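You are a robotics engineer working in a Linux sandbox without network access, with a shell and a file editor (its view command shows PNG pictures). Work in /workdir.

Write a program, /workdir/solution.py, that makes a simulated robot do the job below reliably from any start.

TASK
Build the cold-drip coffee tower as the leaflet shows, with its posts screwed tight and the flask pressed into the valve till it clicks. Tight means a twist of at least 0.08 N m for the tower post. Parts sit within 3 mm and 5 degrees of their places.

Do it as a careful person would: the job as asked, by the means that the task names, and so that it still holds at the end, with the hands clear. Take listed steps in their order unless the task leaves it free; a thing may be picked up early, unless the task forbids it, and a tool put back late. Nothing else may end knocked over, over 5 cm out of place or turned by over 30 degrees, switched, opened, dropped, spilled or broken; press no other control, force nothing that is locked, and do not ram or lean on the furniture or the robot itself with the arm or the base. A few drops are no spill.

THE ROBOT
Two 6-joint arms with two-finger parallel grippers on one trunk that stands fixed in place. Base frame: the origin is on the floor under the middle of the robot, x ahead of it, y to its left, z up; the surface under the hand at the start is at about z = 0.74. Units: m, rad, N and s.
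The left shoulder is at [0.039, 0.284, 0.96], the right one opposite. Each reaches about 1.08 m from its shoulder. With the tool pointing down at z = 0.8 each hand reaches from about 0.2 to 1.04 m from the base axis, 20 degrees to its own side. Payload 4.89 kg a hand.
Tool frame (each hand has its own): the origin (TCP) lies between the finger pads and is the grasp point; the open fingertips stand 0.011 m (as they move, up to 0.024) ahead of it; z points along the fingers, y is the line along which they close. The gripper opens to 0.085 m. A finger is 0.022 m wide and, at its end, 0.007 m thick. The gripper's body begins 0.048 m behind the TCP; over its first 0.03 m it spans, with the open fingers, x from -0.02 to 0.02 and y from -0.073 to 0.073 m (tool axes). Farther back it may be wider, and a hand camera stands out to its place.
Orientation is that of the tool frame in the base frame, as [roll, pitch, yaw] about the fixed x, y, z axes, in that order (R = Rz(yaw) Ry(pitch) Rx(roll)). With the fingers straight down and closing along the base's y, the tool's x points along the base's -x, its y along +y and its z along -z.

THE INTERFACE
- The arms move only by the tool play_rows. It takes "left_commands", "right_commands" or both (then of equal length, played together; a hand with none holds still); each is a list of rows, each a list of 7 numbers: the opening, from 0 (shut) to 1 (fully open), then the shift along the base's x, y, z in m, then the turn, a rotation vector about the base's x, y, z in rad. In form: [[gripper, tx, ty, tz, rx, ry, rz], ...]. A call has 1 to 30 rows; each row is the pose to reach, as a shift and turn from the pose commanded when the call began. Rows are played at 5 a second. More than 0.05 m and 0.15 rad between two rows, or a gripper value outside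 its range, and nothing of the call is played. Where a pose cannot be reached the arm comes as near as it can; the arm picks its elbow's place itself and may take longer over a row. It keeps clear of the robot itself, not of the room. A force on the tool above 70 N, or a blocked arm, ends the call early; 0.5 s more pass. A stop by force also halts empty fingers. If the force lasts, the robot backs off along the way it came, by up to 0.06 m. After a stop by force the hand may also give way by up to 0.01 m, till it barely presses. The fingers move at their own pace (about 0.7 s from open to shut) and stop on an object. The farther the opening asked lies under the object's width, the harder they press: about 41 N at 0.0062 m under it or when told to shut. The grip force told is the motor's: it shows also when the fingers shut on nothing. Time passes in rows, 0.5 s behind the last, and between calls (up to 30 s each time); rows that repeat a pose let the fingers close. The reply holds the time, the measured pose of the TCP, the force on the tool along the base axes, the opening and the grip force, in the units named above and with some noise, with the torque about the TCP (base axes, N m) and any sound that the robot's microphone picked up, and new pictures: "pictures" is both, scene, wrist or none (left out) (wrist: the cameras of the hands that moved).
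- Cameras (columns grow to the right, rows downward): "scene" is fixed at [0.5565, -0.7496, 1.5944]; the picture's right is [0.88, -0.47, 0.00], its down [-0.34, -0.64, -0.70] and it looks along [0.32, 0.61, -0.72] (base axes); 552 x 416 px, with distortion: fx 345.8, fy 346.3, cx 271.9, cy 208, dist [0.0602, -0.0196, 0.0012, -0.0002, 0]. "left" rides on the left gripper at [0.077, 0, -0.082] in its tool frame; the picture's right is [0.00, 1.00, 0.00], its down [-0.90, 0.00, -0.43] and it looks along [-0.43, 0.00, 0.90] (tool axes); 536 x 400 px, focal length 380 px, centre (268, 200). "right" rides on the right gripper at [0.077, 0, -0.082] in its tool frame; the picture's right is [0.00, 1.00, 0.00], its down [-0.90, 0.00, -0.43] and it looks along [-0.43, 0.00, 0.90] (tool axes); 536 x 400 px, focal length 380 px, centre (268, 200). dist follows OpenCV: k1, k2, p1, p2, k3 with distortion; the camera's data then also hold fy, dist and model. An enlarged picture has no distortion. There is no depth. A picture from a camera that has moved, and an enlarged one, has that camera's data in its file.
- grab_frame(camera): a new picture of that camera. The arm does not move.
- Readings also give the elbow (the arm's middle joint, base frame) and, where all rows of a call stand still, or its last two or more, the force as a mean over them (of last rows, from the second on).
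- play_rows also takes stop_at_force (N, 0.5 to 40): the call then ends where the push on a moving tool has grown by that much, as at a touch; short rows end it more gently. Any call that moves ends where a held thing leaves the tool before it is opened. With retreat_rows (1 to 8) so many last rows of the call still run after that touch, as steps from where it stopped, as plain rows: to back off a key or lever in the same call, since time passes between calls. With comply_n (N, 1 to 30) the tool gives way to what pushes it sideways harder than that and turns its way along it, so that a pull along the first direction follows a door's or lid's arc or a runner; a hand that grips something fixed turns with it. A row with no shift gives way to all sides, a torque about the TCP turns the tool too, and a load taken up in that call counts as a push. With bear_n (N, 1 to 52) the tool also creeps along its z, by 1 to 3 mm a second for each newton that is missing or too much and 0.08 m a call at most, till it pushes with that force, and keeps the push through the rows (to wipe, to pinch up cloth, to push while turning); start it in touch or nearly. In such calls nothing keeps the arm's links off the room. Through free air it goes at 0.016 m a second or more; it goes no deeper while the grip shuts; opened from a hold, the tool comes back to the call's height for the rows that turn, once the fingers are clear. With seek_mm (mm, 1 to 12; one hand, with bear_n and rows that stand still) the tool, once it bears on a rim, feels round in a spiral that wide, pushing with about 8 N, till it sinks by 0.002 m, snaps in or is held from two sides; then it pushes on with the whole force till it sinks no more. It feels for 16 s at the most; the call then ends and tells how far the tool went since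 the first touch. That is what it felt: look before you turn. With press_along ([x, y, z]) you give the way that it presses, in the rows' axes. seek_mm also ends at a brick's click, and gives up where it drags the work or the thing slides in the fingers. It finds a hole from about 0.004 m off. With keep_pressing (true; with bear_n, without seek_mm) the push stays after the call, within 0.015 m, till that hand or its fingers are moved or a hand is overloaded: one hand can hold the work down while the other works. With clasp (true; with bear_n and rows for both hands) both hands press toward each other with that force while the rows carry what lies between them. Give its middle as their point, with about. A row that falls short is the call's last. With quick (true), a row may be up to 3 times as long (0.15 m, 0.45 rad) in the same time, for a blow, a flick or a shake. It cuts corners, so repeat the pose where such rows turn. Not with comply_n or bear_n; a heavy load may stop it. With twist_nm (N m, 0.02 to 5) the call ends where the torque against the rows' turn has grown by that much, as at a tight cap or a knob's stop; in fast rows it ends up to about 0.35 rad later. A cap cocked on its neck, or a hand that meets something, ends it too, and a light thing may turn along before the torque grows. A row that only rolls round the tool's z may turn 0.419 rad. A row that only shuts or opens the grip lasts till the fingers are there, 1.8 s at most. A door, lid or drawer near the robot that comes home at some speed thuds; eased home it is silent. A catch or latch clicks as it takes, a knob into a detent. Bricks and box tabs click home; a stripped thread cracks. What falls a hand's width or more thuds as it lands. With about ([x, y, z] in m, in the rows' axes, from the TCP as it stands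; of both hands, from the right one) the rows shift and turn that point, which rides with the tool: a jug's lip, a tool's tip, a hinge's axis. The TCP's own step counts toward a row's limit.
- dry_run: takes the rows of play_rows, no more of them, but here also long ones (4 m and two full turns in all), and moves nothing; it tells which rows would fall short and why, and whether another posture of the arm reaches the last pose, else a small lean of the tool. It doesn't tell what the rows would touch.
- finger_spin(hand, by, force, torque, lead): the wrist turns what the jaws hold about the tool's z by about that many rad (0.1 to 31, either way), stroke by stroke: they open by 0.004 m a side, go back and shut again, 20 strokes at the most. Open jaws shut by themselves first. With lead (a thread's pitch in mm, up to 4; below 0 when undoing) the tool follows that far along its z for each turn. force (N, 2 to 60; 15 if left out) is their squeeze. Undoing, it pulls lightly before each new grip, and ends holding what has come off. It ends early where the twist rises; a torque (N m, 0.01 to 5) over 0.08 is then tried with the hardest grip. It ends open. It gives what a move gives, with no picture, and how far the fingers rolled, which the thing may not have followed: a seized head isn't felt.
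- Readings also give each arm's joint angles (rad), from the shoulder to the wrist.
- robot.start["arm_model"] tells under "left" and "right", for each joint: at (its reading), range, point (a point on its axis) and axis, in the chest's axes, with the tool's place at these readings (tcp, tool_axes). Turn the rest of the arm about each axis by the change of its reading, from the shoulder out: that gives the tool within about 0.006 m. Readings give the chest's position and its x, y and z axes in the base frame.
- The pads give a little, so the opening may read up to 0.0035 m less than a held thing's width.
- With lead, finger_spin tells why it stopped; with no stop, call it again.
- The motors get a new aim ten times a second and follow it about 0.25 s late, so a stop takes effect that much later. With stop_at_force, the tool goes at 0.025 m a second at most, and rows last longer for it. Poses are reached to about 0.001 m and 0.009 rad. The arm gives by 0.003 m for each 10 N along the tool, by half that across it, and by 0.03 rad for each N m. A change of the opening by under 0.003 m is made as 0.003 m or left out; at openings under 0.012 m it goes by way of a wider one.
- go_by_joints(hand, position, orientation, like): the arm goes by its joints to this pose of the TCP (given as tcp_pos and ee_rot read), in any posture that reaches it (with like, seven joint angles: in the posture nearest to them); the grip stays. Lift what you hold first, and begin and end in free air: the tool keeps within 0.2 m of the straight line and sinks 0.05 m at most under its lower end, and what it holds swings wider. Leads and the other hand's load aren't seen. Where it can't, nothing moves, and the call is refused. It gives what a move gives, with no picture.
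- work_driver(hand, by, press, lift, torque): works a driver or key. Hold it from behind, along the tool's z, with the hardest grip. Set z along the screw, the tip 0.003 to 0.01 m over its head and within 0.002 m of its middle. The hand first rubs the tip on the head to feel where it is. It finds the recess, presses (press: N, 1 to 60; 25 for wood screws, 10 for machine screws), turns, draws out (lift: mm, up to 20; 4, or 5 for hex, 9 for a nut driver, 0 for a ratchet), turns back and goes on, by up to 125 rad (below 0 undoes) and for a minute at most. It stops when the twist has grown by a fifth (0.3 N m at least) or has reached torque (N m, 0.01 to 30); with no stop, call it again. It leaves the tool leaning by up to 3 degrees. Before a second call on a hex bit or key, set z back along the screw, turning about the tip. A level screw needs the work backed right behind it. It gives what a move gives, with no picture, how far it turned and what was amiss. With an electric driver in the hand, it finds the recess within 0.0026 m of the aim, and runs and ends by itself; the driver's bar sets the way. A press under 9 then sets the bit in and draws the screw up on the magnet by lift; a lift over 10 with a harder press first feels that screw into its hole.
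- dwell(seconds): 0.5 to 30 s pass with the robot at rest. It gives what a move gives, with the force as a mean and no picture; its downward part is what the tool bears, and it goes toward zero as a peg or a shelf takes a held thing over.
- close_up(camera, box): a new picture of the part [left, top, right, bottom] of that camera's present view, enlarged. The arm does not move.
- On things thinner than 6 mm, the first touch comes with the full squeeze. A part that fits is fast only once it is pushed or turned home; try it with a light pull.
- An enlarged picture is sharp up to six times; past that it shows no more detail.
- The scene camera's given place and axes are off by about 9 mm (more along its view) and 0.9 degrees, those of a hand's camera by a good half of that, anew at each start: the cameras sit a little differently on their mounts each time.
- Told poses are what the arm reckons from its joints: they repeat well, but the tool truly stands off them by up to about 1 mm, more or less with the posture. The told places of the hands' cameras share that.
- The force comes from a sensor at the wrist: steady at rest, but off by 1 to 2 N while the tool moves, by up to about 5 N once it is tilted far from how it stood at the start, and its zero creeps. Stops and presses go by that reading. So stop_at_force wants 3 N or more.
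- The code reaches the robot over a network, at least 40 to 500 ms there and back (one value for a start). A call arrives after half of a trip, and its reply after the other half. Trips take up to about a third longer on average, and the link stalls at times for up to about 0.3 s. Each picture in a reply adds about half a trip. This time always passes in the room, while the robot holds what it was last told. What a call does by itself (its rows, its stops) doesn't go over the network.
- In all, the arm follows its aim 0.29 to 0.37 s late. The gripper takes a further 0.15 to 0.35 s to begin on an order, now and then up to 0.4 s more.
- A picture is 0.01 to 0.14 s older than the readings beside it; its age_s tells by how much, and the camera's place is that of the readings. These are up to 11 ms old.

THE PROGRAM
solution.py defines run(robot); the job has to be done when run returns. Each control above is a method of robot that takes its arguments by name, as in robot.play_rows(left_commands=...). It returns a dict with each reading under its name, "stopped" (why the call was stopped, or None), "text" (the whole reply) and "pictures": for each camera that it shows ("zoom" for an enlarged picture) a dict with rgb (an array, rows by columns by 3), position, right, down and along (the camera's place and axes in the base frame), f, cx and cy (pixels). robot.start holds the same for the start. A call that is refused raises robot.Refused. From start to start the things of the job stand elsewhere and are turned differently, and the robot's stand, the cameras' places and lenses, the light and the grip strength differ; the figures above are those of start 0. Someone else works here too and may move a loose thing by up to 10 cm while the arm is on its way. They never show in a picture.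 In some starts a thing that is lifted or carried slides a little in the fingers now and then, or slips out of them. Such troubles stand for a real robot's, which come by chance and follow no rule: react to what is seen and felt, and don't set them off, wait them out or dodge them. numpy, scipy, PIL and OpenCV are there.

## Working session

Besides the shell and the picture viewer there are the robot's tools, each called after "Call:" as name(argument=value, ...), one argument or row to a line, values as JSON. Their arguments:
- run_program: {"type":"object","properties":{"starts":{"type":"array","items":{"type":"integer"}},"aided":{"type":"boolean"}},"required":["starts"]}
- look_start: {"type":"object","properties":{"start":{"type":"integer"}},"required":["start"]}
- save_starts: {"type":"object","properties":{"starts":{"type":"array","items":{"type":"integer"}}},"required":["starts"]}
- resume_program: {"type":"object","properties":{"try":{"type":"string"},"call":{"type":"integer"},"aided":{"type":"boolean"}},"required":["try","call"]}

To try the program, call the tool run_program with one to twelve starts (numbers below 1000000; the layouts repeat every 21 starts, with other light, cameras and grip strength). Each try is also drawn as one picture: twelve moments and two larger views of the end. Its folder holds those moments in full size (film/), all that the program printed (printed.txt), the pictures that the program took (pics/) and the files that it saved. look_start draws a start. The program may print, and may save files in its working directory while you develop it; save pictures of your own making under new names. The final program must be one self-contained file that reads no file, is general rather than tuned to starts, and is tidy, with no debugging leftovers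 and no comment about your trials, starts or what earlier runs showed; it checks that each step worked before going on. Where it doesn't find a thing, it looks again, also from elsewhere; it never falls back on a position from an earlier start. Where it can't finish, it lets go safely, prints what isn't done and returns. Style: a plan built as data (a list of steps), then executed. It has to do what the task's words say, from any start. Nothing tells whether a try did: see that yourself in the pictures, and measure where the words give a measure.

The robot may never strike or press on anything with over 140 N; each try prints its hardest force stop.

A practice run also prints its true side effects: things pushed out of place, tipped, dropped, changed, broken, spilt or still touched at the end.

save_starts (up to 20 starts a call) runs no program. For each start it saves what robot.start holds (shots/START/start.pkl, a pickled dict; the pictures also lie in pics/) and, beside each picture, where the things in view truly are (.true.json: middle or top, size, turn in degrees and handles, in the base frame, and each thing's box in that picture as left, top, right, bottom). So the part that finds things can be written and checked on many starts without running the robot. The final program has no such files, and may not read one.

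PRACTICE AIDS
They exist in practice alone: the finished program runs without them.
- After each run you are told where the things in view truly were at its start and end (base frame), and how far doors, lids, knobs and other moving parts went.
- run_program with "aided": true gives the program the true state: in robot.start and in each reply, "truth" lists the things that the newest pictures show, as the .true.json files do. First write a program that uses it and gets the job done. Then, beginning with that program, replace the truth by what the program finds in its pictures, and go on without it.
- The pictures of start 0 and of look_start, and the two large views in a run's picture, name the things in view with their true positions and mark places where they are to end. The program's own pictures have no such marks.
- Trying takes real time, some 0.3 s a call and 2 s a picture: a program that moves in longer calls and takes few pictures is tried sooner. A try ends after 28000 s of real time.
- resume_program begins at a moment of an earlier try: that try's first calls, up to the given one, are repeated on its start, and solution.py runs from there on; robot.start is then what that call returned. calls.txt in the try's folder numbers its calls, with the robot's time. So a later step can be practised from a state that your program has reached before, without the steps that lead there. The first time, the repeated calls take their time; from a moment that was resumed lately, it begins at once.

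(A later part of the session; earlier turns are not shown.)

```bash
cd /workdir; cat src/e* src/g*
```

```text
# ---------------------------------------------------------------- one arm

GIVE = 0.0003


class Slipped(Trouble):
    """The held part has left the fingers."""


class Arm:
    def __init__(self, robot, side):
        self.robot, self.side = robot, side
        self.mount, self.table_tint, self.sounds = CAMERA, None, ''
        self.load = self.grip = self.hold = self.imprint = self.origin = self.way_out = None
        self.read(robot.start)
        self.opening = min(self.width, FULL_OPENING)

    def read(self, reply):
        def reading(name):
            return np.array(reply['%s_%s' % (self.side, name)], float)
        self.reply, self.sounds = reply, self.sounds + (reply.get('heard') or '')
        self.pose = Pose(reading('tcp_pos'), Rotation.from_euler('xyz', reading('ee_rot')).as_matrix())
        self.aim, self.width, self.force = self.pose, float(reading('gripper_width')), reading('ft_force')
        if self.load:
            self.load.pose = self.pose @ self.hold

    def call(self, control, **arguments):
        try:
            self.read(getattr(self.robot, control)(**arguments))
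        except self.robot.Refused as refusal:
            raise Trouble('%s was refused: %s' % (control, refusal))
        trace(self, control, arguments)  # DEV
        stop = self.reply['stopped']
        if self.load and ('left the tool' in (stop or '') or self.width < self.opening + 0.002):
            raise Slipped('the %s slipped out of the fingers' % self.load.kind.name)
        return stop

    def rows(self, steps, **options):
        """Plays rows of shift and turn from the pose last aimed at, and tells why they were stopped, if they were."""
        rows, aim = np.c_[np.full(len(steps), self.opening / FULL_OPENING), steps], self.aim
        stop = self.call('play_rows', **{self.side + '_commands': rows.tolist()}, **options)
        if any('out of reach' in key for key in self.reply):
            raise Trouble('the %s arm fell short' % self.side)
        if not stop and 'bear_n' not in options:
            aim = Pose(aim.p + rows[-1, 1:4], turn(rows[-1, 4:]) @ aim.R)
            self.aim = aim if norm(aim.p - self.pose.p) < 0.002 + GIVE * norm(self.force) else self.pose
            note('off', (self.pose.p - aim.p) / MM, turn_of(self.pose.R @ aim.R.T) / MM)  # DEV
        return stop

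    def play(self, poses, **options):
        """Takes the tool through the poses, one a row."""
        while len(poses.p):
            steps = np.c_[poses.p - self.aim.p, turn_of(poses.R @ self.aim.R.T)][:30]
            count = np.r_[norm(steps[:, 3:], axis=1) < 2.3, False].argmin()
            stop = self.rows(steps[:count], **options)
            if stop:
                return stop
            poses = poses[count:]
        return None

    def follow(self, path, strides):
        """Runs along a dense path by at most the given stride a row, easing in and out."""
        turns = norm(turn_of(path.R[1:] @ np.swapaxes(path.R[:-1], 1, 2)), axis=1)
        due = np.r_[0, np.cumsum(np.maximum(norm(np.diff(path.p, axis=0), axis=1) / strides, turns / 0.115) + 1e-6)]
        times = np.r_[0, np.linspace(0, due[-1], int(due[-1]) + 2), due[-1]]
        times = np.minimum((times[1:-1] + times[2:]) / 2, due[-1])
        places = np.stack([np.interp(times, due, along) for along in path.p.T], 1)
        stop = self.play(Pose(places, Slerp(due, Rotation.from_matrix(path.R))(times).as_matrix()))
        if stop:
            raise Trouble('the %s arm was stopped: %s' % (self.side, stop))

    def shift(self, goal, stride=0.015):
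        self.follow(straight(self.aim, goal), stride)

    def holding_at(self, pose):
        """The tool's pose that puts the load in this pose, or in one that is only turned about the load's axis."""
        return alike(self.load, pose) @ self.hold.inverse()

    def nudge(self, by):
        """A small shift, after which the force is read at rest."""
        self.rows([[*by, 0, 0, 0]] * 3)
        self.force = np.array(self.reply.get(self.side + '_mean force', self.force))

    def wiggle(self, size, rise):
        """Shifts the load to and fro and turns it about its axis, less and less, so that what holds it lines up."""
        phases = np.arange(1, 25) * np.pi / 4
        sizes, axis = size * np.minimum(1, np.linspace(2, 0, 24)), self.load.pose.p
        shifts = sizes[:, None] * np.c_[np.sin(phases), np.sin(phases * 2 / 3), 0 * phases] + rise * UP
        self.play(Pose(axis + shifts, yawed(sizes / (HOLE_CIRCLE * MM) * np.sin(phases * 4 / 3))) @ self.aim.shifted(-axis))

    def feel(self, goal, force=5.0, stride=0.005):
        """Goes straight towards the goal till the tool meets that force, and tells whether it did."""
        return bool(self.play(straight(self.aim, goal, stride)[1:], stop_at_force=force))

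    def set_opening(self, opening):
        self.opening = float(np.clip(opening, 0, FULL_OPENING))
        self.rows(np.zeros((2, 6)))

    def look(self):
        self.rows(np.zeros((1, 6)), pictures='wrist')
        remember(self)  # DEV
        return View(self, self.reply['pictures'][self.side])


def alike(thing, pose):
    """The pose, turned about its axis as near to the thing's own as the part's shape allows."""
    spin = Pose(pose.p, pose.R.T @ swing(thing.pose.axis, pose.axis) @ thing.pose.R).yaw
    return pose.spun(spin - wrapped(spin, 2 * np.pi / thing.kind.sides) if thing.kind.sides else spin)
# ---------------------------------------------------------------- choosing grips and places

TILTS = np.radians([0, 12, 25, 35, 45, 55, 65, 75, 90])
FROM_BELOW = np.radians([105, 115, 125, 135])
TIPPING = np.radians(60)
TAKING_PLAY, LEAVING_PLAY = 0.016, 0.009
STANDOFF, LONGEST_LEVER = 0.08, 0.08


@dataclass(eq=False)
class Grip:
    """The tool's pose in the part's frame, and the part's width between the pads."""
    tool: Pose
    width: float
    cost: float
    as_planned: bool = True


def grip_in(kind, zone, tilt, flip):
    """The pads' corners stay above the zone's floor, and off the table when the part lies or is upside down."""
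    along, across = abs(np.cos(tilt)), abs(np.sin(tilt))
    bite = 10 if tilt < 0.9 else np.clip((zone.width / 2 - 2.5 - 11 * along) / across, 3, 10)
    corner = bite * along + 11 * across
    height = kind.height / MM - 2.5 - corner if tilt in FROM_BELOW else zone.floor + corner
    R = pitched(tilt) @ FINGERS_DOWN @ yawed(flip)
    tool = Pose(np.array([zone.out, 0, height]) * MM + (bite * MM - fingertip(zone.width * MM)) * R[:, 2], R)
    return Grip(tool, zone.width * MM, kind.zones.index(zone) / 2 + abs(tilt) * (0.6 if flip else 1.2) + (10 - bite) / 5)


@cache
def grips(kind):
    """Grips that lean about the line of the jaws, with the camera under or over the hand, the best first."""
    tilts = np.r_[TILTS, -TILTS[1:4] if kind.sides else [] if kind is POST else FROM_BELOW]
    return sorted((grip_in(kind, zone, tilt, flip) for zone in kind.zones for tilt in tilts
                   for flip in ((0, np.pi) if tilt or kind.sides else (0,))), key=lambda grip: grip.cost)


def awkwardness(space, lines):
    """For each tool pose of some stacks that are passed in turn: more for little room or reach, infinite for none."""
    slack = np.min([joint_slack(posture(space.side, tools)[0]) for tools in lines], 0)
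    cost = np.where(slack > 0.06, 6 * np.maximum(0.35 - slack, 0) + 0.05 / (0.5 + slack.clip(0)), np.inf)
    for tools in lines:
        left = np.flatnonzero(cost < np.inf)
        gaps = space.clearance(tools[left])
        cost[left] += np.where(gaps > 0.001, 3 * np.maximum(1 - gaps / 0.018, 0) ** 2 / len(lines), np.inf)
    return cost


class Stop:
    """A pose at which a part is to be taken or left, among the things that stand on the bench by then."""

    def __init__(self, bench, thing, pose, taking, sink=0.0):
        self.kind, self.pose, self.taking, self.sink = thing.kind, pose, taking, sink
        self.others, self.own = bench.drums(thing), Thing(thing.kind, pose).drums()
        self.ceiling, self.shunned, self.known = bench.ceiling(pose.place(thing.kind.middle)), bench.shunned, {}

    def rise(self, grip):
        """How far off the hand begins to come in, and ends going out."""
        return max(STANDOFF, self.sink + 0.045, self.ceiling - (self.pose @ grip.tool).p[2])

    def away(self, tools):
        """The side on which the empty hand comes or goes: from behind to take a part, but from above among the posts."""
        return -tools.axis if self.taking and self.ceiling == TABLE else UP

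    def lift(self, grip):
        """How far above this pose the part is carried: no higher than clears what it stands on or in."""
        if not self.sink and self.ceiling == TABLE:
            for lift in (0.032, 0.055):
                if depth_outside(self.pose.shifted(lift * UP).place(self.kind.points), self.others).min() > 0.015:
                    return lift
        return self.rise(grip)

    def options(self, side, grip):
        """The part's poses here as it is turned about its axis, with this grip's cost and the wrist's roll for each."""
        if (side, grip) not in self.known:
            poses = self.pose.spun(np.linspace(0, 2 * np.pi, self.kind.sides or 120, endpoint=False))
            tools, rise = poses @ grip.tool, self.rise(grip)
            play = TAKING_PLAY if self.taking else LEAVING_PLAY
            spheres = hand_spheres(grip.width + play, play)
            steps = np.linspace(0, rise, 2 + int(rise / 0.03))
            space = Space(side, self.others, padded(spheres, 0.004 if self.sink else 0.002))
            cost = awkwardness(space, [tools.shifted(step * UP) for step in steps])
            cost[norm((tools.p - self.pose.place(self.kind.middle))[:, :2], axis=1) > LONGEST_LEVER] = np.inf
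            cost += 6 * np.abs(tools.R[:, 2, 1])
            left = np.flatnonzero((cost < np.inf) & grip.as_planned)
            cost[left] += awkwardness(Space(side, np.vstack([self.others, self.own]), spheres),
                                      [tools[left].shifted(step * self.away(tools[left])) for step in steps])
            self.known[side, grip] = poses, cost / 2, wrist_roll(side, tools)
        return self.known[side, grip]


@dataclass
class Move:
    """The part's pose at the start is turned about its axis to suit the grip."""
    side: str
    grip: Grip
    pose: Pose
    start: Stop
    end: Stop
    cost: float


def wrist_roll(side, tools):
    return np.nan_to_num(posture(side, tools)[0][:, 5])


def rolling_cost(angles):
    return 0.03 * np.abs(angles) + 0.3 * np.maximum(np.abs(angles) - 2, 0)


def plan_move(start, end):
    """The best arm and grip for taking a part from one stop to the other, or None."""
    best, least = None, np.inf
    for grip, side in product(grips(start.kind), SIDES):
        cost = grip.cost + start.shunned[side, grip]
        if cost < least and cost + end.options(side, grip)[1].min() < least:
            (poses, taking, rolls), (_, leaving, later_rolls) = start.options(side, grip), end.options(side, grip)
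            costs = cost + taking + (leaving + rolling_cost(rolls[:, None] - later_rolls)).min(1)
            if costs.min() < least:
                best, least = Move(side, grip, poses[costs.argmin()], start, end, costs.min()), costs.min()
    return best


def leaving_tilt(thing):
    """How a part is left on the table. One that is upside down is left leaning, from where it drops onto its foot."""
    return thing.kind.leans[0] if thing.kind.leans else TIPPING if thing.pose.tilt > 2.4 else 0


def free_spots(bench, thing, site, tilt):
    """Poses on the table for a part, clear of the other things and of the base's way to its site, near ones first."""
    base, rest = bench.all(BASE)[0], thing.kind.resting(tilt)
    rest = rest.shifted(-rest.place(thing.kind.middle) * [1, 1, 0])
    radius = norm(rest.place(thing.kind.points)[:, :2], axis=1).max()
    headings = np.radians([0, 45, -45, 180, 90, -90, 135, -135] if tilt > 0.1 else [0])
    spots = GRID[::3, ::3].reshape(-1, 3)
    spots = spots[bench.margin(spots) > radius + 0.025]
    room = np.min([bench.gaps(spots, spots, other) for other in bench.present(thing)]
                  + [norm(spots - point, axis=1) - BASE.radius - 0.02 for point in np.linspace(base.pose.p, site, 9)], 0)
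    room -= radius
    far = np.min([norm((spots - shoulder(side))[:, :2], axis=1) for side in SIDES], 0)
    cost = norm(spots - thing.middle, axis=1) + 8 * np.maximum(0.055 - room, 0) + 3 * np.maximum(far - 0.8, 0)
    cost += 2 * np.maximum(0.1 - bench.margin(spots), 0)
    cost[room < 0.015] = np.inf
    for _ in range(6 if tilt > 0.1 else 20):
        if cost.min() == np.inf:
            return
        spot = spots[cost.argmin()]
        cost[norm(spots - spot, axis=1) < 0.06] = np.inf
        ahead = bearing(spot - min(map(shoulder, SIDES), key=lambda joint: norm(spot - joint)))
        yield from (Pose(spot * [1, 1, 0], yawed(ahead + heading)) @ rest for heading in headings)


def choose_site(bench):
    """Where the base is to stand: in easy reach of both arms, with few things in its way."""
    base = bench.all(BASE)[0]
    sites = GRID.reshape(-1, 3)
    sites = np.vstack([base.pose.p, sites[(np.abs(sites[:, :2] - [0.7, 0]) < [0.16, 0.22]).all(1)]])
    left, right = (norm((sites - shoulder(side))[:, :2], axis=1) for side in ('left', 'right'))
    cost = norm(sites - base.pose.p, axis=1) + 60 * (np.maximum(left - 0.79, 0) + np.maximum(right - 0.765, 0))
    for angle in base.pose.yaw + THIRDS:
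        posts = sites + HOLE_CIRCLE * MM * level(angle)
        cost += 100 * np.maximum(np.min([norm((posts - shoulder(side))[:, :2], axis=1) for side in SIDES], 0) - 0.82, 0)
    cost += 300 * np.maximum(BASE.radius + 0.01 - bench.margin(sites), 0)
    for thing in bench.present(base):
        lack = crowding(bench, thing, sites)
        cost += 600 * lack if thing.state == 'fixed' else (lack > 0) * (2.5 if thing.kind is FLASK else 0.5)
    return sites[cost.argmin()]


def crowding(bench, thing, sites):
    """By how much a thing is too near to the base's way to each site, or to the tower that is to stand there."""
    start = bench.all(BASE)[0].pose.p
    on_the_way = min(0.012, bench.gaps(start, start[None], thing)[0] - BASE.radius - 0.003)
    return np.maximum(0, BASE.radius + np.maximum(on_the_way - bench.gaps(start, sites, thing),
                                                  0.025 - bench.gaps(sites, sites, thing)))
```

```bash
cd /workdir; cat src/c* src/f*
```

```text
# ---------------------------------------------------------------- the parts (measures in mm, z up from the lowest point)

HOLE_CIRCLE = 74
THIRDS = np.arange(3) * 2 * np.pi / 3


@dataclass
class Solid:
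    """A convex piece of a part. The drums are the cylinders that stand for it as an obstacle."""
    colour: str
    points: np.ndarray
    drums: list


def ring(radius, z, at=(0, 0), count=48):
    angles = np.arange(count) * 2 * np.pi / count
    radius *= 1 + np.pi ** 2 / 3 / count ** 2
    return np.c_[at[0] + radius * np.cos(angles), at[1] + radius * np.sin(angles), np.full(count, z)] * MM


def turned(colour, *profile):
    """A solid of revolution from pairs of radius and height."""
    radii, heights = np.array(profile, float).T * MM
    levels = np.linspace(heights[0], heights[-1], 2 + int(np.ptp(radii) / 0.006))
    drums = [[0, 0, (low + high) / 2, *UP, np.interp(np.linspace(low, high), heights, radii).max(), (high - low) / 2]
             for low, high in zip(levels, levels[1:])]
    return Solid(colour, np.vstack([ring(*pair) for pair in profile]), drums)


def rod(radius, low, high):
    return [(radius, z) for z in np.linspace(low, high, 8)]


def bulb(radius):
    return [(radius * np.sin(angle), 64.3 - radius * np.cos(angle)) for angle in np.linspace(0.28, 2.2, 12)]


def vessel(outer, inner, top):
    """Glass, which shows its colour only within its inner wall, and a neck in a sleeve."""
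    return [turned(None, *outer), replace(turned('glass', *inner), drums=[]),
            turned('tan', (24.5, top - 18.8), (24.5, top - 4)), turned(None, (24, top - 4), (24, top))]


def hole(radius, z, at=(0, 0)):
    return Solid('hole', ring(radius, z, at, 24), [])


def box(length, width, height):
    corners = [(x, y, z) for x in (-length / 2, length / 2) for y in (-width / 2, width / 2) for z in (0, height)]
    drums = [[x * MM, y * MM, height / 2 * MM, *UP, 0.023, height / 2 * MM]
             for x in np.linspace(18 - length / 2, length / 2 - 18, round(length / 35)) for y in (-17, 17)]
    return Solid('pine', np.array(corners) * MM, drums)


def easel(half_length=215, height=300, lean=0.45):
    """A sheet that leans back along x from its lower edge."""
    face = [(lean * z - 4, y, z) for y in np.linspace(-half_length, half_length, 12) for z in np.linspace(0, height, 8)]
    drums = [[(50 + lean * z) * MM, 0, z * MM, 0, 1, 0, 0.045, (half_length + 10) * MM] for z in range(10, height, 45)]
    return Solid('white', np.array(face + [(170, y, 0) for y in (-half_length, half_length)]) * MM, drums)


def holder(hub_radius, half_width=13.8, height=15):
    points = np.vstack([ring(half_width, z, (x, 0), 32) for x in (20, 47, HOLE_CIRCLE) for z in (0, height)])
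    return [turned('wood', (hub_radius, 0), (hub_radius, height))] + [
        Solid('wood', points @ yawed(angle).T,
              [[*(level(angle) * out + UP * height / 2) * MM, *UP, 0.0145, height / 2 * MM] for out in (40, 57, 74)])
        for angle in THIRDS]


def spread_out(points, spacing):
    """As few of the points as leave no gap wider than the spacing."""
    chosen, gaps = [], np.ones(len(points))
    while gaps.max() > spacing:
        chosen.append(points[gaps.argmax()])
        gaps = np.minimum(gaps, norm(points - chosen[-1], axis=1))
    return np.array(chosen)


@dataclass
class Zone:
    """Where the jaws can take a part: its width there, the fingertips' lowest height and the way out from its axis."""
    width: float
    floor: float
    out: float = 0


class Kind:
    """A kind of part. It is round, or looks the same from a number of sides."""

    def __init__(self, name, solids, *zones, sides=0, leans=()):
        self.name, self.solids, self.zones, self.sides, self.leans = name, solids, zones, sides, leans
        self.points = np.vstack([solid.points for solid in solids])
        self.drums = np.array([drum for solid in solids for drum in solid.drums])
        self.height, self.radius = self.points[:, 2].max(), norm(self.points[:, :2], axis=1).max()
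        self.skin = spread_out(self.points, min(0.02, self.height / 2 + self.radius / 8))
        self.middle = np.array([0, 0, self.height / 2])
        colours = [solid.colour for solid in solids if solid.colour not in (None, 'step')]
        self.probes = {colour: self.inner_points(colour) for colour in colours}

    def inner_points(self, colour):
        inner = []
        for points in [solid.points for solid in self.solids if solid.colour == colour]:
            shrunk = (points - points.mean(0)) * np.clip(1 - 0.01 / (np.ptp(points, axis=0) + 1e-6), 0.2, 1)
            inner += [points.mean(0) + shrunk, points.mean(0) + shrunk / 2]
        extent = np.sort(np.ptp(np.vstack(inner), axis=0))
        return spread_out(np.vstack(inner), min(extent[2] / 6, extent[1] + 0.001))

    def resting(self, tilt):
        """Its pose on the table, leaning by that much."""
        return Pose((TABLE - (self.points @ pitched(tilt)[2]).min()) * UP, pitched(tilt))

    @cached_property
    def stances(self):
        """The poses in which it may come to rest."""
        if self.sides or self.leans:
            return [self.resting(tilt) for tilt in self.leans or [0]]
        profile = np.c_[norm(self.points[:, :2], axis=1), self.points[:, 2]]
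        hull = cv2.convexHull(np.vstack([profile, profile * [-1, 1]]).round(4).astype(np.float32))[:, 0]
        sides = np.roll(hull, -1, 0) - hull
        return [self.resting(np.arctan2(abs(up), out)) for out, up in sides if up >= 0 and np.hypot(out, up) > 0.014]


BASE = Kind('base', [turned('wood', (96, 0), (96, 22.5), (95.5, 23.5), (94.5, 24))]
            + [hole(4.5, 24, HOLE_CIRCLE * level(angle)) for angle in THIRDS], sides=3)
POST = Kind('post', [turned(None, (4, 0), (4, 7.5)), turned('black', *rod(9, 7.5, 134.5)),
                     turned('black', *rod(6.5, 134.5, 269), (5.5, 270)), turned('black', (4, 270), (4, 295.5), (2.7, 297)),
                     Solid('step', ring(9, 134.5), []), Solid('step', ring(6.5, 269), [])],
            Zone(13, 240), Zone(18, 105), Zone(18, 70), Zone(13, 150), leans=[np.pi / 2])
CARAFE = Kind('carafe', vessel([(37, 0), (37, 38), (24, 80.5)], [(34, 4), (34, 38), (21, 80.5)], 100), Zone(49, 82))
FUNNEL = Kind('funnel', [turned('white', (20.3, 0), (20.3, 7)), turned('white', (27, 7), (27, 21), (26, 22))], Zone(54, 4))
LARGE_HOLDER = Kind('large holder', holder(36.7), Zone(27.6, 2, 48), sides=3)
SMALL_HOLDER = Kind('small holder', holder(28.6), Zone(27.6, 2, 42), sides=3)
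CUP = Kind('cup', [turned(None, (20, 0), (20, 18)), turned('grounds', (24.8, 21), (24.8, 74)),
                   turned('glass', (28, 18), (28, 98))], Zone(56, 74))
SPREADER = Kind('spreader', [turned('steel', (24, 0), (24, 3)), turned('steel', (6, 3), (6, 43), (5, 44))], Zone(12, 26))
FINIAL = Kind('finial', [turned('brass', (9, 0), (9, 18.5), (8.5, 20.7), (7.2, 22.3), (4.5, 23.2))], Zone(18, 4))
VALVE = Kind('valve', [turned('brass', (11.5, 0), (11.5, 24)), turned('brass', (19, 24), (19, 51.2), (18.2, 52))],
             Zone(38, 28))
FLASK = Kind('flask', [turned('red', (10.7, 0), (11.8, 1.5), (11.8, 21)),
                       *vessel(bulb(42.5) + [(24, 104.5)], bulb(39.1) + [(21, 104)], 125)],
             Zone(49, 105), leans=np.radians([65, 83, 101]).tolist())
LID = Kind('lid', [turned('wood', (20.3, 0), (20.3, 8)), turned('wood', (26, 8), (26, 17.3), (25.1, 19.2), (23, 20))],
           Zone(52, 3))
RACK = Kind('rack', [box(170, 70, 40)], sides=2)
RACK_PLACES = np.array([(x, 0, 6) for x in (-55, 0, 55)]) * MM
FULL_RACK = Kind('rack of posts', RACK.solids + [Solid(solid.colour, solid.points + place, [])
                                                 for place in RACK_PLACES for solid in POST.solids], sides=2)
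BLOCK = Kind('block', [box(70, 70, 24), hole(12.5, 24)], sides=4)
LEAFLET = Kind('leaflet', [easel()])


@dataclass(eq=False)
class Thing:
    """Its state is one of loose, held, lost, built, askew and fixed."""
    kind: Kind
    pose: Pose
    state: str = 'loose'

    @property
    def middle(self):
        return self.pose.place(self.kind.middle)

    def drums(self):
        drums = self.kind.drums
        return np.c_[self.pose.place(drums[:, :3]), drums[:, 3:6] @ self.pose.R.T, drums[:, 6:]]

    def settled(self, stances):
        """Its pose in the stance that it is nearest to, and how far its skin would move to get there."""
        options, skin = [], self.kind.skin
        for stance in stances:
            R = swing(self.pose.axis, yawed(bearing(-self.pose.axis)) @ stance.axis) @ self.pose.R
            pose = Pose(np.r_[self.middle[:2], stance.place(self.kind.middle)[2]] - R @ self.kind.middle, R)
            options.append((pose, norm(pose.place(skin) - self.pose.place(skin), axis=1).max()))
        return min(options, key=lambda option: option[1])
# ---------------------------------------------------------------- what is on the table

STOCK = [BASE, FULL_RACK, LARGE_HOLDER, SMALL_HOLDER, FLASK, CARAFE, CUP, LID, FUNNEL, SPREADER, VALVE,
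         FINIAL, FINIAL, FINIAL, BLOCK]
LANDMARKS = (BASE, LARGE_HOLDER, SMALL_HOLDER, LID, FUNNEL, SPREADER, FINIAL)
GRID = np.stack(np.meshgrid(np.arange(0.4, 1.3, 0.005), np.arange(-0.95, 1.0, 0.005), [TABLE]), -1)[:, :, 0]


def stances(kind, fallen=False):
    """How a part is put out, and how else it may come to rest. The flask and the posts stand in their stands."""
    upright = kind.resting(0).shifted({FLASK: 0.0055, POST: 0.006}.get(kind, 0) * UP)
    return [upright] + [stance for stance in kind.stances if stance.tilt > 0.01 and (fallen or kind is FLASK)]


def largest_patch(cells):
    """The convex outline of the largest patch of grid cells."""
    cells = cv2.morphologyEx(cells.astype(np.uint8), cv2.MORPH_OPEN, np.ones((3, 3)))
    _, labels, stats, _ = cv2.connectedComponentsWithStats(cells)
    if len(stats) < 2:
        return np.zeros((0, 2))
    hull = cv2.convexHull(GRID[labels == 1 + stats[1:, 4].argmax()][:, :2].astype(np.float32))
    return cv2.approxPolyDP(hull, 0.006, True)[:, 0].astype(float)


def outward(polygon):
    sides = np.roll(polygon, -1, 0) - polygon
    return sides[:, ::-1] * [1, -1] / norm(sides, axis=1)[:, None]


@dataclass
class Bench:
    """The things, the table's edge, and how often each arm and grip has led to trouble in the present step."""
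    things: list = field(default_factory=list)
    edge: np.ndarray = None
    shunned: Counter = field(default_factory=Counter)

    def all(self, kind):
        return [thing for thing in self.things if thing.kind is kind]

    def present(self, *without):
        return [thing for thing in self.things if thing.state != 'lost' and thing not in without]

    def lost(self):
        return [thing for thing in self.things if thing.state == 'lost']

    def drums(self, *without):
        return np.vstack([np.zeros((0, 8))] + [thing.drums() for thing in self.present(*without) if thing.state != 'held'])

    def margin(self, points):
        """How far inside the table's edge the points are."""
        return ((self.edge * outward(self.edge)).sum(1) - points[..., :2] @ outward(self.edge).T).min(-1)

    def is_possible(self, kind, poses):
        """Which poses rest on the table or on a thing, clear of the leaflet. An upright flask stands in the block."""
        middles, skin = (poses @ Pose(kind.middle)).p, poses.place(kind.skin)
        resting = np.minimum(depth_outside(skin, self.drums()), skin[..., 2] - TABLE).min(1) < 0.012
        clear = [depth_outside(middles, leaflet.drums()) > 0.015 for leaflet in self.all(LEAFLET)]
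        under = [norm((middles - flask.middle)[:, :2], axis=1) < 0.02
                 for flask in self.all(FLASK) if kind is BLOCK and flask.pose.tilt < 0.2]
        return np.all([resting, self.margin(middles) > 0] + clear + under, 0)

    def map_table(self, views):
        """Finds the table's edge, and the leaflet by its lower edge."""
        table, white = (np.array([view.sample(view.shade(colour), GRID) for view in views]) > 0.7
                        for colour in ('table', 'white'))
        self.edge = largest_patch(table.any(0))
        if len(self.edge) < 3:
            raise Trouble('the table is not in view')
        paper = (white.sum(0) > 2 * (table & ~white).sum(0)) & (self.margin(GRID) > -0.1)
        paper = largest_patch(cv2.morphologyEx(paper.astype(np.uint8), cv2.MORPH_CLOSE, np.ones((4, 4))))
        if len(paper) > 2:
            side = np.argmax(norm(np.roll(paper, -1, 0) - paper, axis=1) * (outward(paper)[:, 0] < -0.85))
            frame = Pose(np.r_[paper[side], TABLE], yawed(bearing(-outward(paper)[side])))
            back, along = frame.R[:2, :2].T @ (paper - paper[side]).T
            middle = (along[back < 0.04].min() + along[back < 0.04].max()) / 2
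            self.things = [thing for thing in self.things if thing.kind is not LEAFLET]
            self.things.append(Thing(LEAFLET, frame @ Pose(np.array([0, middle, 0])), 'fixed'))

    def missing(self):
        kinds = list(STOCK)
        for thing in self.things:
            if thing.kind not in (POST, LEAFLET):
                kinds.remove(FULL_RACK if thing.kind is RACK else thing.kind)
        return kinds

    def take_stock(self, views):
        """Adds the parts that these views show for the first time. The base tells roughly how the cameras sit."""
        for kind in self.missing():
            search = Search(kind, views, self.present())
            thing = search.best(stances(kind), self.is_possible, least=0.1 if kind is BASE else 0.3)
            if thing and kind is FULL_RACK:
                self.things += [Thing(POST, thing.pose @ Pose(place)) for place in RACK_PLACES]
                self.things.append(Thing(RACK, thing.pose, 'fixed'))
            elif thing:
                self.things.append(Thing(kind, thing.pose, 'fixed' if kind is BLOCK else 'loose'))
            if kind is BASE:
                if not thing:
                    return
                self.calibrate(views, (16, 8, 4))
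                search.refit(self.things[-1], stances(BASE))

    def calibrate(self, views, reaches=(8, 4, 2)):
        """Finds how the cameras sit on their mounts, from parts that they saw in several poses of the wrist."""
        bodies = [loose_body(thing) for thing in self.present() if thing.kind in LANDMARKS]
        fit(bodies, views, self.present(), reaches, list(dict.fromkeys(view.arm for view in views)))

    def refit(self, views):
        for thing in self.present(*self.all(LEAFLET)):
            Search(thing.kind, views, self.present(thing)).refit(thing, stances(thing.kind))

    def search(self, thing, views):
        """Looks for a part anywhere in these views, also leaning or on top of others, and tells whether it's there."""
        kind, known = thing.kind, self.present(thing)
        fallen = kind is not BASE
        tops = {round(other.pose.place(other.kind.points)[:, 2].max() - TABLE, 2)
                for other in known if other.kind.sides or other.state == 'built' and other.kind is not POST}
        others = [kind.resting(tilt) for tilt in np.linspace(0, np.pi, 19)]
        others += [stance.shifted(top * UP) for stance in kind.stances for top in tops]
        found = Search(kind, views, known, fallen).best(stances(kind, fallen), self.is_possible, others * fallen)
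        if found:
            thing.pose, thing.state = found.pose, 'loose'
        return bool(found)

    def review(self, thing, views):
        """Notes which of a fallen part's neighbours no longer fit their places."""
        for other in self.present(thing):
            ends = thing.pose.p, thing.pose.place(2 * thing.kind.middle)
            if other.state == 'loose' and self.gaps(ends[0], ends[1][None], other)[0] < 0.1:
                body = fit([loose_body(other)], views, self.present(), (8, 4, 2))
                if body.marks > 40 and body.merit < 0.35:
                    other.state = 'lost'

    def risk(self, low):
        """For a route with a load: a fall does more harm from higher up, and near the table's edge."""
        return lambda places: 1 + 20 * (places[:, 2] - low) + 20 * np.maximum(0.15 - self.margin(places), 0)

    def ceiling(self, point):
        """How high a hand has to rise from this point to be out from between the posts."""
        posts = [post for post in self.all(POST) if post.state == 'built']
        among = posts and norm((point - self.all(BASE)[0].pose.p)[:2]) < BASE.radius + 0.01
        return TABLE + 0.35 if among else TABLE

    def gaps(self, starts, ends, thing):
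        """How near the thing comes, seen from above, to each of some straight lines."""
        skin = thing.pose.place(thing.kind.skin)[:, None, :2]
        lines = (ends - starts)[..., :2]
        share = np.clip(((skin - starts[..., :2]) * lines).sum(-1) / ((lines ** 2).sum(-1) + 1e-9), 0, 1)
        return norm(skin - starts[..., :2] - share[..., None] * lines, axis=-1).min(0) - 0.003
```

```bash
cd /workdir; cat v/kick.py; ls runs | tail -40; cat src/dev.py 2>/dev/null || cat dev.py
```

```text
import sys,glob,pickle,re,os
import numpy as np
seat={'china funnel':(.855,.872),'glass carafe':(.805,.811),'grounds cup':(.935,.939),'drip spreader':(.981,.985),'drip valve':(1.041,1.045),'weighted tower base':(.75,.754)}
for d in sys.argv[1:]:
    if not os.path.exists(d+'/log.txt'): continue
    steps={0:'?'}; L=open(d+'/log.txt').read().split('\n'); built={}
    for l in L:
        m=re.match(r'(\d+)/(\d+) == step \d+ (.*) t ([\d.]+)',l)
        if m: steps[int(m[2])]=m[3][:20]
    last={}; out=[]; start=None
    for f in sorted(glob.glob(d+'/view*.pkl')):
        n=int(f[-7:-4]); D=pickle.load(open(f,'rb')); T={t['name']:t for t in D['truth'] or []}
        st={x[0]:x[3] for x in D['things']}
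        if st.get('carafe')!='built': continue
        start=start or n; ch=[]
        for k,(lo,hi) in seat.items():
            if k in T and lo<T[k]['centre'][2]<hi and st.get(k.split()[-1])=='built':
                if k in last and abs((T[k]['yaw']-last[k][0]+180)%360-180)>=2: ch.append('%s%+d(%d)'%(k.split()[-1][:4],(T[k]['yaw']-last[k][0]+180)%360-180,last[k][1]))
                last[k]=T[k]['yaw'],n
        if ch: out.append('   %d %s: %s'%(n,steps[max(k for k in steps if k<n)],' '.join(ch)))
    if start: print(d[5:],'to',steps[max(steps)]); out and print('\n'.join(out))
024_start13
024_start4
024_start6
024_start8
024_start9
025_start13
026_start13
027_start13
028_start13
029_start10
029_start13
029_start15
029_start16
029_start18
029_start19
029_start22
029_start23
029_start35
029_start38
030_start38
031_start21
031_start24
031_start26
031_start28
031_start30
031_start31
031_start32
031_start33
031_start35
031_start36
032_start20
032_start43
032_start44
032_start46
032_start48
032_start50
032_start53
032_start55
032_start56
032_start59
# ---- development helpers (not part of the final program)
import pickle, time
class View0:
    def __init__(s, arm, pic): s.pic=pic
def keep(name, arm, pic=None, **more):
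    pic = pic or arm.reply['pictures'][arm.side]
    pickle.dump(dict(pic=pic, side=arm.side, tcp=arm.pose.p, R=arm.pose.R, width=arm.width, truth=arm.reply.get('truth'), **more), open(name+'.pkl','wb'))
    cv2.imwrite(name+'.png', pic['rgb'][..., ::-1])
KINDS = {'weighted tower base':BASE,'tower post':POST,'glass carafe':CARAFE,'china funnel':FUNNEL,'large cup holder':LARGE_HOLDER,'small cup holder':SMALL_HOLDER,'grounds cup':CUP,'drip spreader':SPREADER,'brass finial':FINIAL,'drip valve':VALVE,'water flask':FLASK,'flask lid':LID}
def true_things(truth):
    out=[]
    for t in truth:
        k=KINDS.get(t['name'])
        if not k: continue
        c=np.array(t['centre'],float); yaw=np.radians(t['yaw']); R=yawed(yaw+np.pi/2)
        if t['tilt']>2 and k is FLASK and t.get('handles'):
            a=np.array(t['handles'][0])-c; R=swing(UP,a/norm(a))
        p=c-R@UP*k.height/2
        if k in (LARGE_HOLDER,SMALL_HOLDER): p=p-R@[0.0185,0,0]
        if t['tilt']==0 and abs(p[2]-TABLE)<0.001: p[2]=TABLE
        out.append(Thing(k,Pose(p,R)))
    return out
class FakeArm:
    def __init__(s, side): s.side=side; s.mount=CAMERA; s.table_tint=None
def load_views(pattern, arms=None):
    import glob
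    arms = arms or {s:FakeArm(s) for s in SIDES}; out=[]
    for f in sorted(glob.glob(pattern)):
        d=pickle.load(open(f,'rb')); a=arms[d['side']]; a.pose=Pose(d['tcp'],d['R']); a.width=d['width']
        v=View(a,d['pic']); v.raw=d['pic']['rgb']; v.name=f.split('/')[-1][:-4]; v.data=d; out.append(v)
    return out
def overlay(view, things, others=(), scale=2, reach=2, crop=None):
    im=cv2.resize(view.raw,None,fx=scale,fy=scale,interpolation=cv2.INTER_CUBIC); allp=[]
    for t in things:
        for P,N,c in view.outline(t,view.hulls({*things,*others})):
            if not len(P): continue
            uv=view.project(t.pose.place(P)); q,g,h=view.edges(uv,N,c,reach); allp.append(uv)
            for a,b,k,m in zip(uv,q,g,h):
                ok=k*m>0.35 and norm(a-b)<1.5
                cv2.circle(im,tuple((((a+.5)*scale-.5)*8).round().astype(int)),8,(0,255,0) if ok else (0,200,255) if k>0.5 and norm(a-b)<1 else (255,0,255),-1,shift=3)
    if crop and allp:
        c=(np.vstack(allp).min(0)+np.vstack(allp).max(0))/2*scale
        im=cv2.getRectSubPix(im,(crop,crop),tuple(map(float,c.round())))
    return im[::-1,::-1]
def sheet(ims, cols, name='v/a.png'):
    h=max(i.shape[0] for i in ims); w=max(i.shape[1] for i in ims); M=np.zeros(((len(ims)+cols-1)//cols*h,cols*w,3),np.uint8)
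    for k,i in enumerate(ims): M[k//cols*h:k//cols*h+i.shape[0],k%cols*w:k%cols*w+i.shape[1]]=i
    cv2.imwrite(name,M[...,::-1])
LOG=[]
STATE=dict(n=0,calls=0,quiet=False,shown=0)
def say(*a):
    if STATE['quiet']: return
    def f(x):
        if isinstance(x,np.ndarray): return '['+' '.join(('%.3f' if 0.4<abs(x.ravel()[-1])<1.3 and x.size==3 and 0.4<x[0]<1.2 and 0.73<x[2]<1.3 and abs(x[1])<0.8 else '%.1f')%v for v in x.ravel())+']'
        if isinstance(x,(float,np.floating)): return '%.2f'%x
        return str(x)
    with open('log.txt','a') as o: print('%d/%d'%(STATE['calls'],STATE['n']),*map(f,a),file=o)
def note(*a):
    with open('trace.txt','a') as o: print('     ',*[x.round(1) if isinstance(x,np.ndarray) else x for x in a],file=o)
def trace(arm,control,k):
    r=arm.reply; rows=k.get(arm.side+'_commands',[[0]*7]); extra={a:b for a,b in r.items() if not a.startswith(('left','right','chest')) and a not in ('text','pictures','time_s','truth') and b is not None}
    with open('trace.txt','a') as o: print(STATE['calls'],'t%.0f'%r['time_s'],arm.side[0],control[:6],len(rows),(np.array(rows[-1][1:4])/MM).round(1),'p',(arm.pose.p/MM).round(1),'F',arm.force,'T',r[arm.side+'_ft_torque'],'w%.1f'%(arm.width/MM),str(extra)[:150] if extra else '',file=o)
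def errors(arm):
    out=[]; T=true_things(arm.reply.get('truth') or [])
    for t in STATE['builder'].bench.things:
        c=[u for u in T if u.kind is t.kind]
        if c and t.state in ('held','built'):
            u=min(c,key=lambda u:norm(u.middle-t.middle)); e=(u.middle-t.middle)/MM
            if t.state=='held' or norm(e)>1.8: out.append('%s%s %s t%.0f'%('*'*(t.state=='held'),t.kind.name[:5],e.round(1),[x['tilt'] for x in arm.reply['truth'] if KINDS.get(x['name']) is t.kind and norm(np.array(x['centre'])-u.middle)<0.03][0]))
    if out: say('    true-est',*out)
def remember(arm):
    STATE['n']+=1; pic=arm.reply['pictures'][arm.side]
    pickle.dump(dict(pic=pic,side=arm.side,tcp=arm.pose.p,R=arm.pose.R,width=arm.width,mount=(arm.mount.p,arm.mount.R),tint=arm.table_tint,
        truth=arm.reply.get('truth'),things=[(t.kind.name,t.pose.p,t.pose.R,t.state) for t in STATE['builder'].bench.things]),open('view%03d.pkl'%STATE['n'],'wb'))
    STATE['raw']=pic['rgb']; errors(arm)
def show(view,things,others):
    view.raw=STATE['raw']; im=overlay(view,things,others,scale=1); STATE['shown']+=1
    im=np.ascontiguousarray(im); cv2.putText(im,'%d %s'%(STATE['n'],things[0].kind.name),(4,392),0,0.6,(255,255,0),2)
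    cv2.imwrite('fit%03d_%03d.jpg'%(STATE['n'],STATE['shown']),im[...,::-1],[cv2.IMWRITE_JPEG_QUALITY,92])
def audit(b):
    say('mounts',*[(CAMERA.inverse()@a.mount).p/MM for a in b.arms.values()],[(t.kind.name,t.middle.round(3)[:2].tolist()) for t in b.bench.things if t.kind in (FLASK,BLOCK)])
ALLK={k.name:k for k in (BASE,POST,CARAFE,FUNNEL,LARGE_HOLDER,SMALL_HOLDER,CUP,SPREADER,FINIAL,VALVE,FLASK,LID,RACK,BLOCK,LEAFLET)}
def checkpoint(b,step):
    k=b.plan.index(step); say('== step',k,step.words,'t',max(a.reply['time_s'] for a in b.arms.values()),'cpu',round(time.process_time()),'MB',__import__('resource').getrusage(0).ru_maxrss//1024)
    T=b.bench.things
    pickle.dump(dict(things=[(t.kind.name,t.pose.p,t.pose.R,t.state) for t in T],edge=b.bench.edge,calls=STATE['calls'],n=STATE['n'],
        arms={s:(a.mount.p,a.mount.R,a.table_tint,a.opening) for s,a in b.arms.items()},done={b.plan.index(s):(T.index(t) if t in T else None) for s,t in b.done.items()}),open('state%02d_%d.pkl'%(k,STATE['calls']),'wb'))
def load_state(b,f):
    d=pickle.load(open(f,'rb')) if isinstance(f,str) else f; T=[Thing(ALLK[n],Pose(p,R),s) for n,p,R,s in d['things']]
    b.bench.things,b.bench.edge=T,d['edge']
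    if len(d.get('leaflet',())):
        l=d['leaflet'][0]; back=np.cross(UP,l[3:6]); T.append(Thing(LEAFLET,Pose(l[:3]-0.01*UP-0.0545*back,yawed(bearing(back))),'fixed'))
    for s,(p,R,tint,o) in d['arms'].items(): a=b.arms[s]; a.mount,a.table_tint,a.opening=Pose(p,R),tint,o
    b.done={b.plan[k]:(None if i is None else T[i]) for k,i in d['done'].items()}; STATE['calls'],STATE['n']=d['calls'],d['n']
RESUME=None
def restore(b):
    STATE['builder']=b
    class Counting:
        def __init__(s,r): s.r=r; s.Refused=r.Refused
        def __getattr__(s,name):
            def f(**k):
                STATE['calls']+=1; return getattr(s.r,name)(**k)
            return f
    for a in b.arms.values(): a.robot=Counting(a.robot)
    if RESUME:
        import base64; load_state(b,pickle.loads(base64.b64decode(RESUME)))
def load_view(f):
    d=pickle.load(open(f,'rb')); a=FakeArm(d['side']); a.pose=Pose(d['tcp'],d['R']); a.width=d['width']; a.mount=Pose(*d['mount']); a.table_tint=d['tint']
    v=View(a,d['pic']); v.raw=d['pic']['rgb']; v.things=[Thing(ALLK[n],Pose(p,R),s) for n,p,R,s in d['things']]; v.truth=d['truth']; return v
def wire(v,pose,profiles,box,scale=4):
    x0,y0,x1,y1=box; im=cv2.resize(v.raw[y0:y1,x0:x1],None,fx=scale,fy=scale,interpolation=cv2.INTER_CUBIC).astype(float)
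    im=np.clip((im-im.mean())*1.8+130,0,255).astype(np.uint8)
    for prof,col in profiles:
        uv=v.project(pose.place(np.vstack([ring(*p) for p in prof]))); h=cv2.convexHull(uv.astype(np.float32))[:,0]
        for a,b in zip(h,np.roll(h,-1,0)):
            for s in np.arange(0,1,5/max(norm(b-a),5)):
                q=a+(b-a)*s; cv2.circle(im,tuple((((q-[x0,y0]+.5)*scale-.5)*8).round().astype(int)),8,col,-1,shift=3)
    return im[::-1,::-1]
def builder_of(f):
    b=Builder.__new__(Builder); b.bench,b.plan,b.arms=Bench(),PLAN,{s:FakeArm(s) for s in SIDES}; load_state(b,f); return b
def plan_view(bench,marks=(),size=700):
    im=np.full((int(size*.62),size,3),230,np.uint8); k=size/1.5
    px=lambda p:np.c_[(0.85-p[:,1])*k,(1.3-p[:,0])*k].round().astype(np.int32)
    cv2.polylines(im,[px(bench.edge)],True,(0,0,0))
    for t in bench.present():
        for s in t.kind.solids: cv2.polylines(im,[cv2.convexHull(px(t.pose.place(s.points)))],True,(160,60,0))
        cv2.putText(im,t.kind.name[:3],tuple(px(t.middle[None])[0].tolist()),0,0.4,(0,0,200))
    for m in marks: cv2.polylines(im,[px(np.atleast_2d(m))],False,(0,160,0),2) if np.ndim(m)>1 else cv2.circle(im,tuple(px(m[None])[0].tolist()),3,(255,0,0),-1)
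    return im
def desc(m): return '%s%d%s:%.1f'%(m.side[0],np.degrees(np.arccos(-m.grip.tool.R[2,2])).round(),'u' if m.grip.tool.R[2,0]<=0 else 'o',m.cost) if m else 'NONE'
def verify(b,thing,views):
    tr=[x for x in views[-1].arm.reply.get('truth') or [] if KINDS.get(x['name']) is thing.kind]
    if tr: x=min(tr,key=lambda x:norm(x['centre']-thing.middle)); say('    true-est',(x['centre']-thing.middle)/MM,'true tilt',x['tilt'])
    show(views[-1],[thing],b.bench.present(thing))
```

```bash
cd /workdir; export OMP_NUM_THREADS=1; python3 v/kick.py runs/029_* runs/031_* 2>&1 | cut -c1-260 | head -70
```

```text
029_start10 to move the hands clear
   71 put the cup in the l: funn-2(70) cara-3(70) base-3(70)
   72 put the cup in the l: funn-4(71) cara-4(71) base-4(71)
   82 put the cup in the l: cara+2(81) base+2(81)
   83 put the cup in the l: funn+7(82) cara+7(82) base+7(82)
   122 press the flask into: funn-11(121) valv-2(121)
029_start13 to move the hands clear
029_start15 to move the hands clear
   103 put the cup in the l: cara-3(102)
   131 press the flask into: valv-2(130)
029_start16 to move the hands clear
   69 put the small holder: funn-17(68) cara-4(68)
029_start18 to move the hands clear
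029_start19 to move the hands clear
029_start22 to move the hands clear
   62 put the cup in the l: funn+7(61)
029_start23 to move the hands clear
029_start38 to move the hands clear
   55 put the cup in the l: funn+37(54)
031_start21 to move the hands clear
031_start24 to move the hands clear
031_start26 to move the hands clear
   74 put the cup in the l: funn+5(73) cara+2(73)
   91 cap the first post: funn+3(90)
031_start28 to move the hands clear
   70 put the cup in the l: funn-5(69) cara-5(69)
031_start30 to move the hands clear
031_start31 to move the hands clear
031_start32 to put the small holder
031_start33 to move the hands clear
031_start35 to move the hands clear
031_start36 to move the hands clear
```

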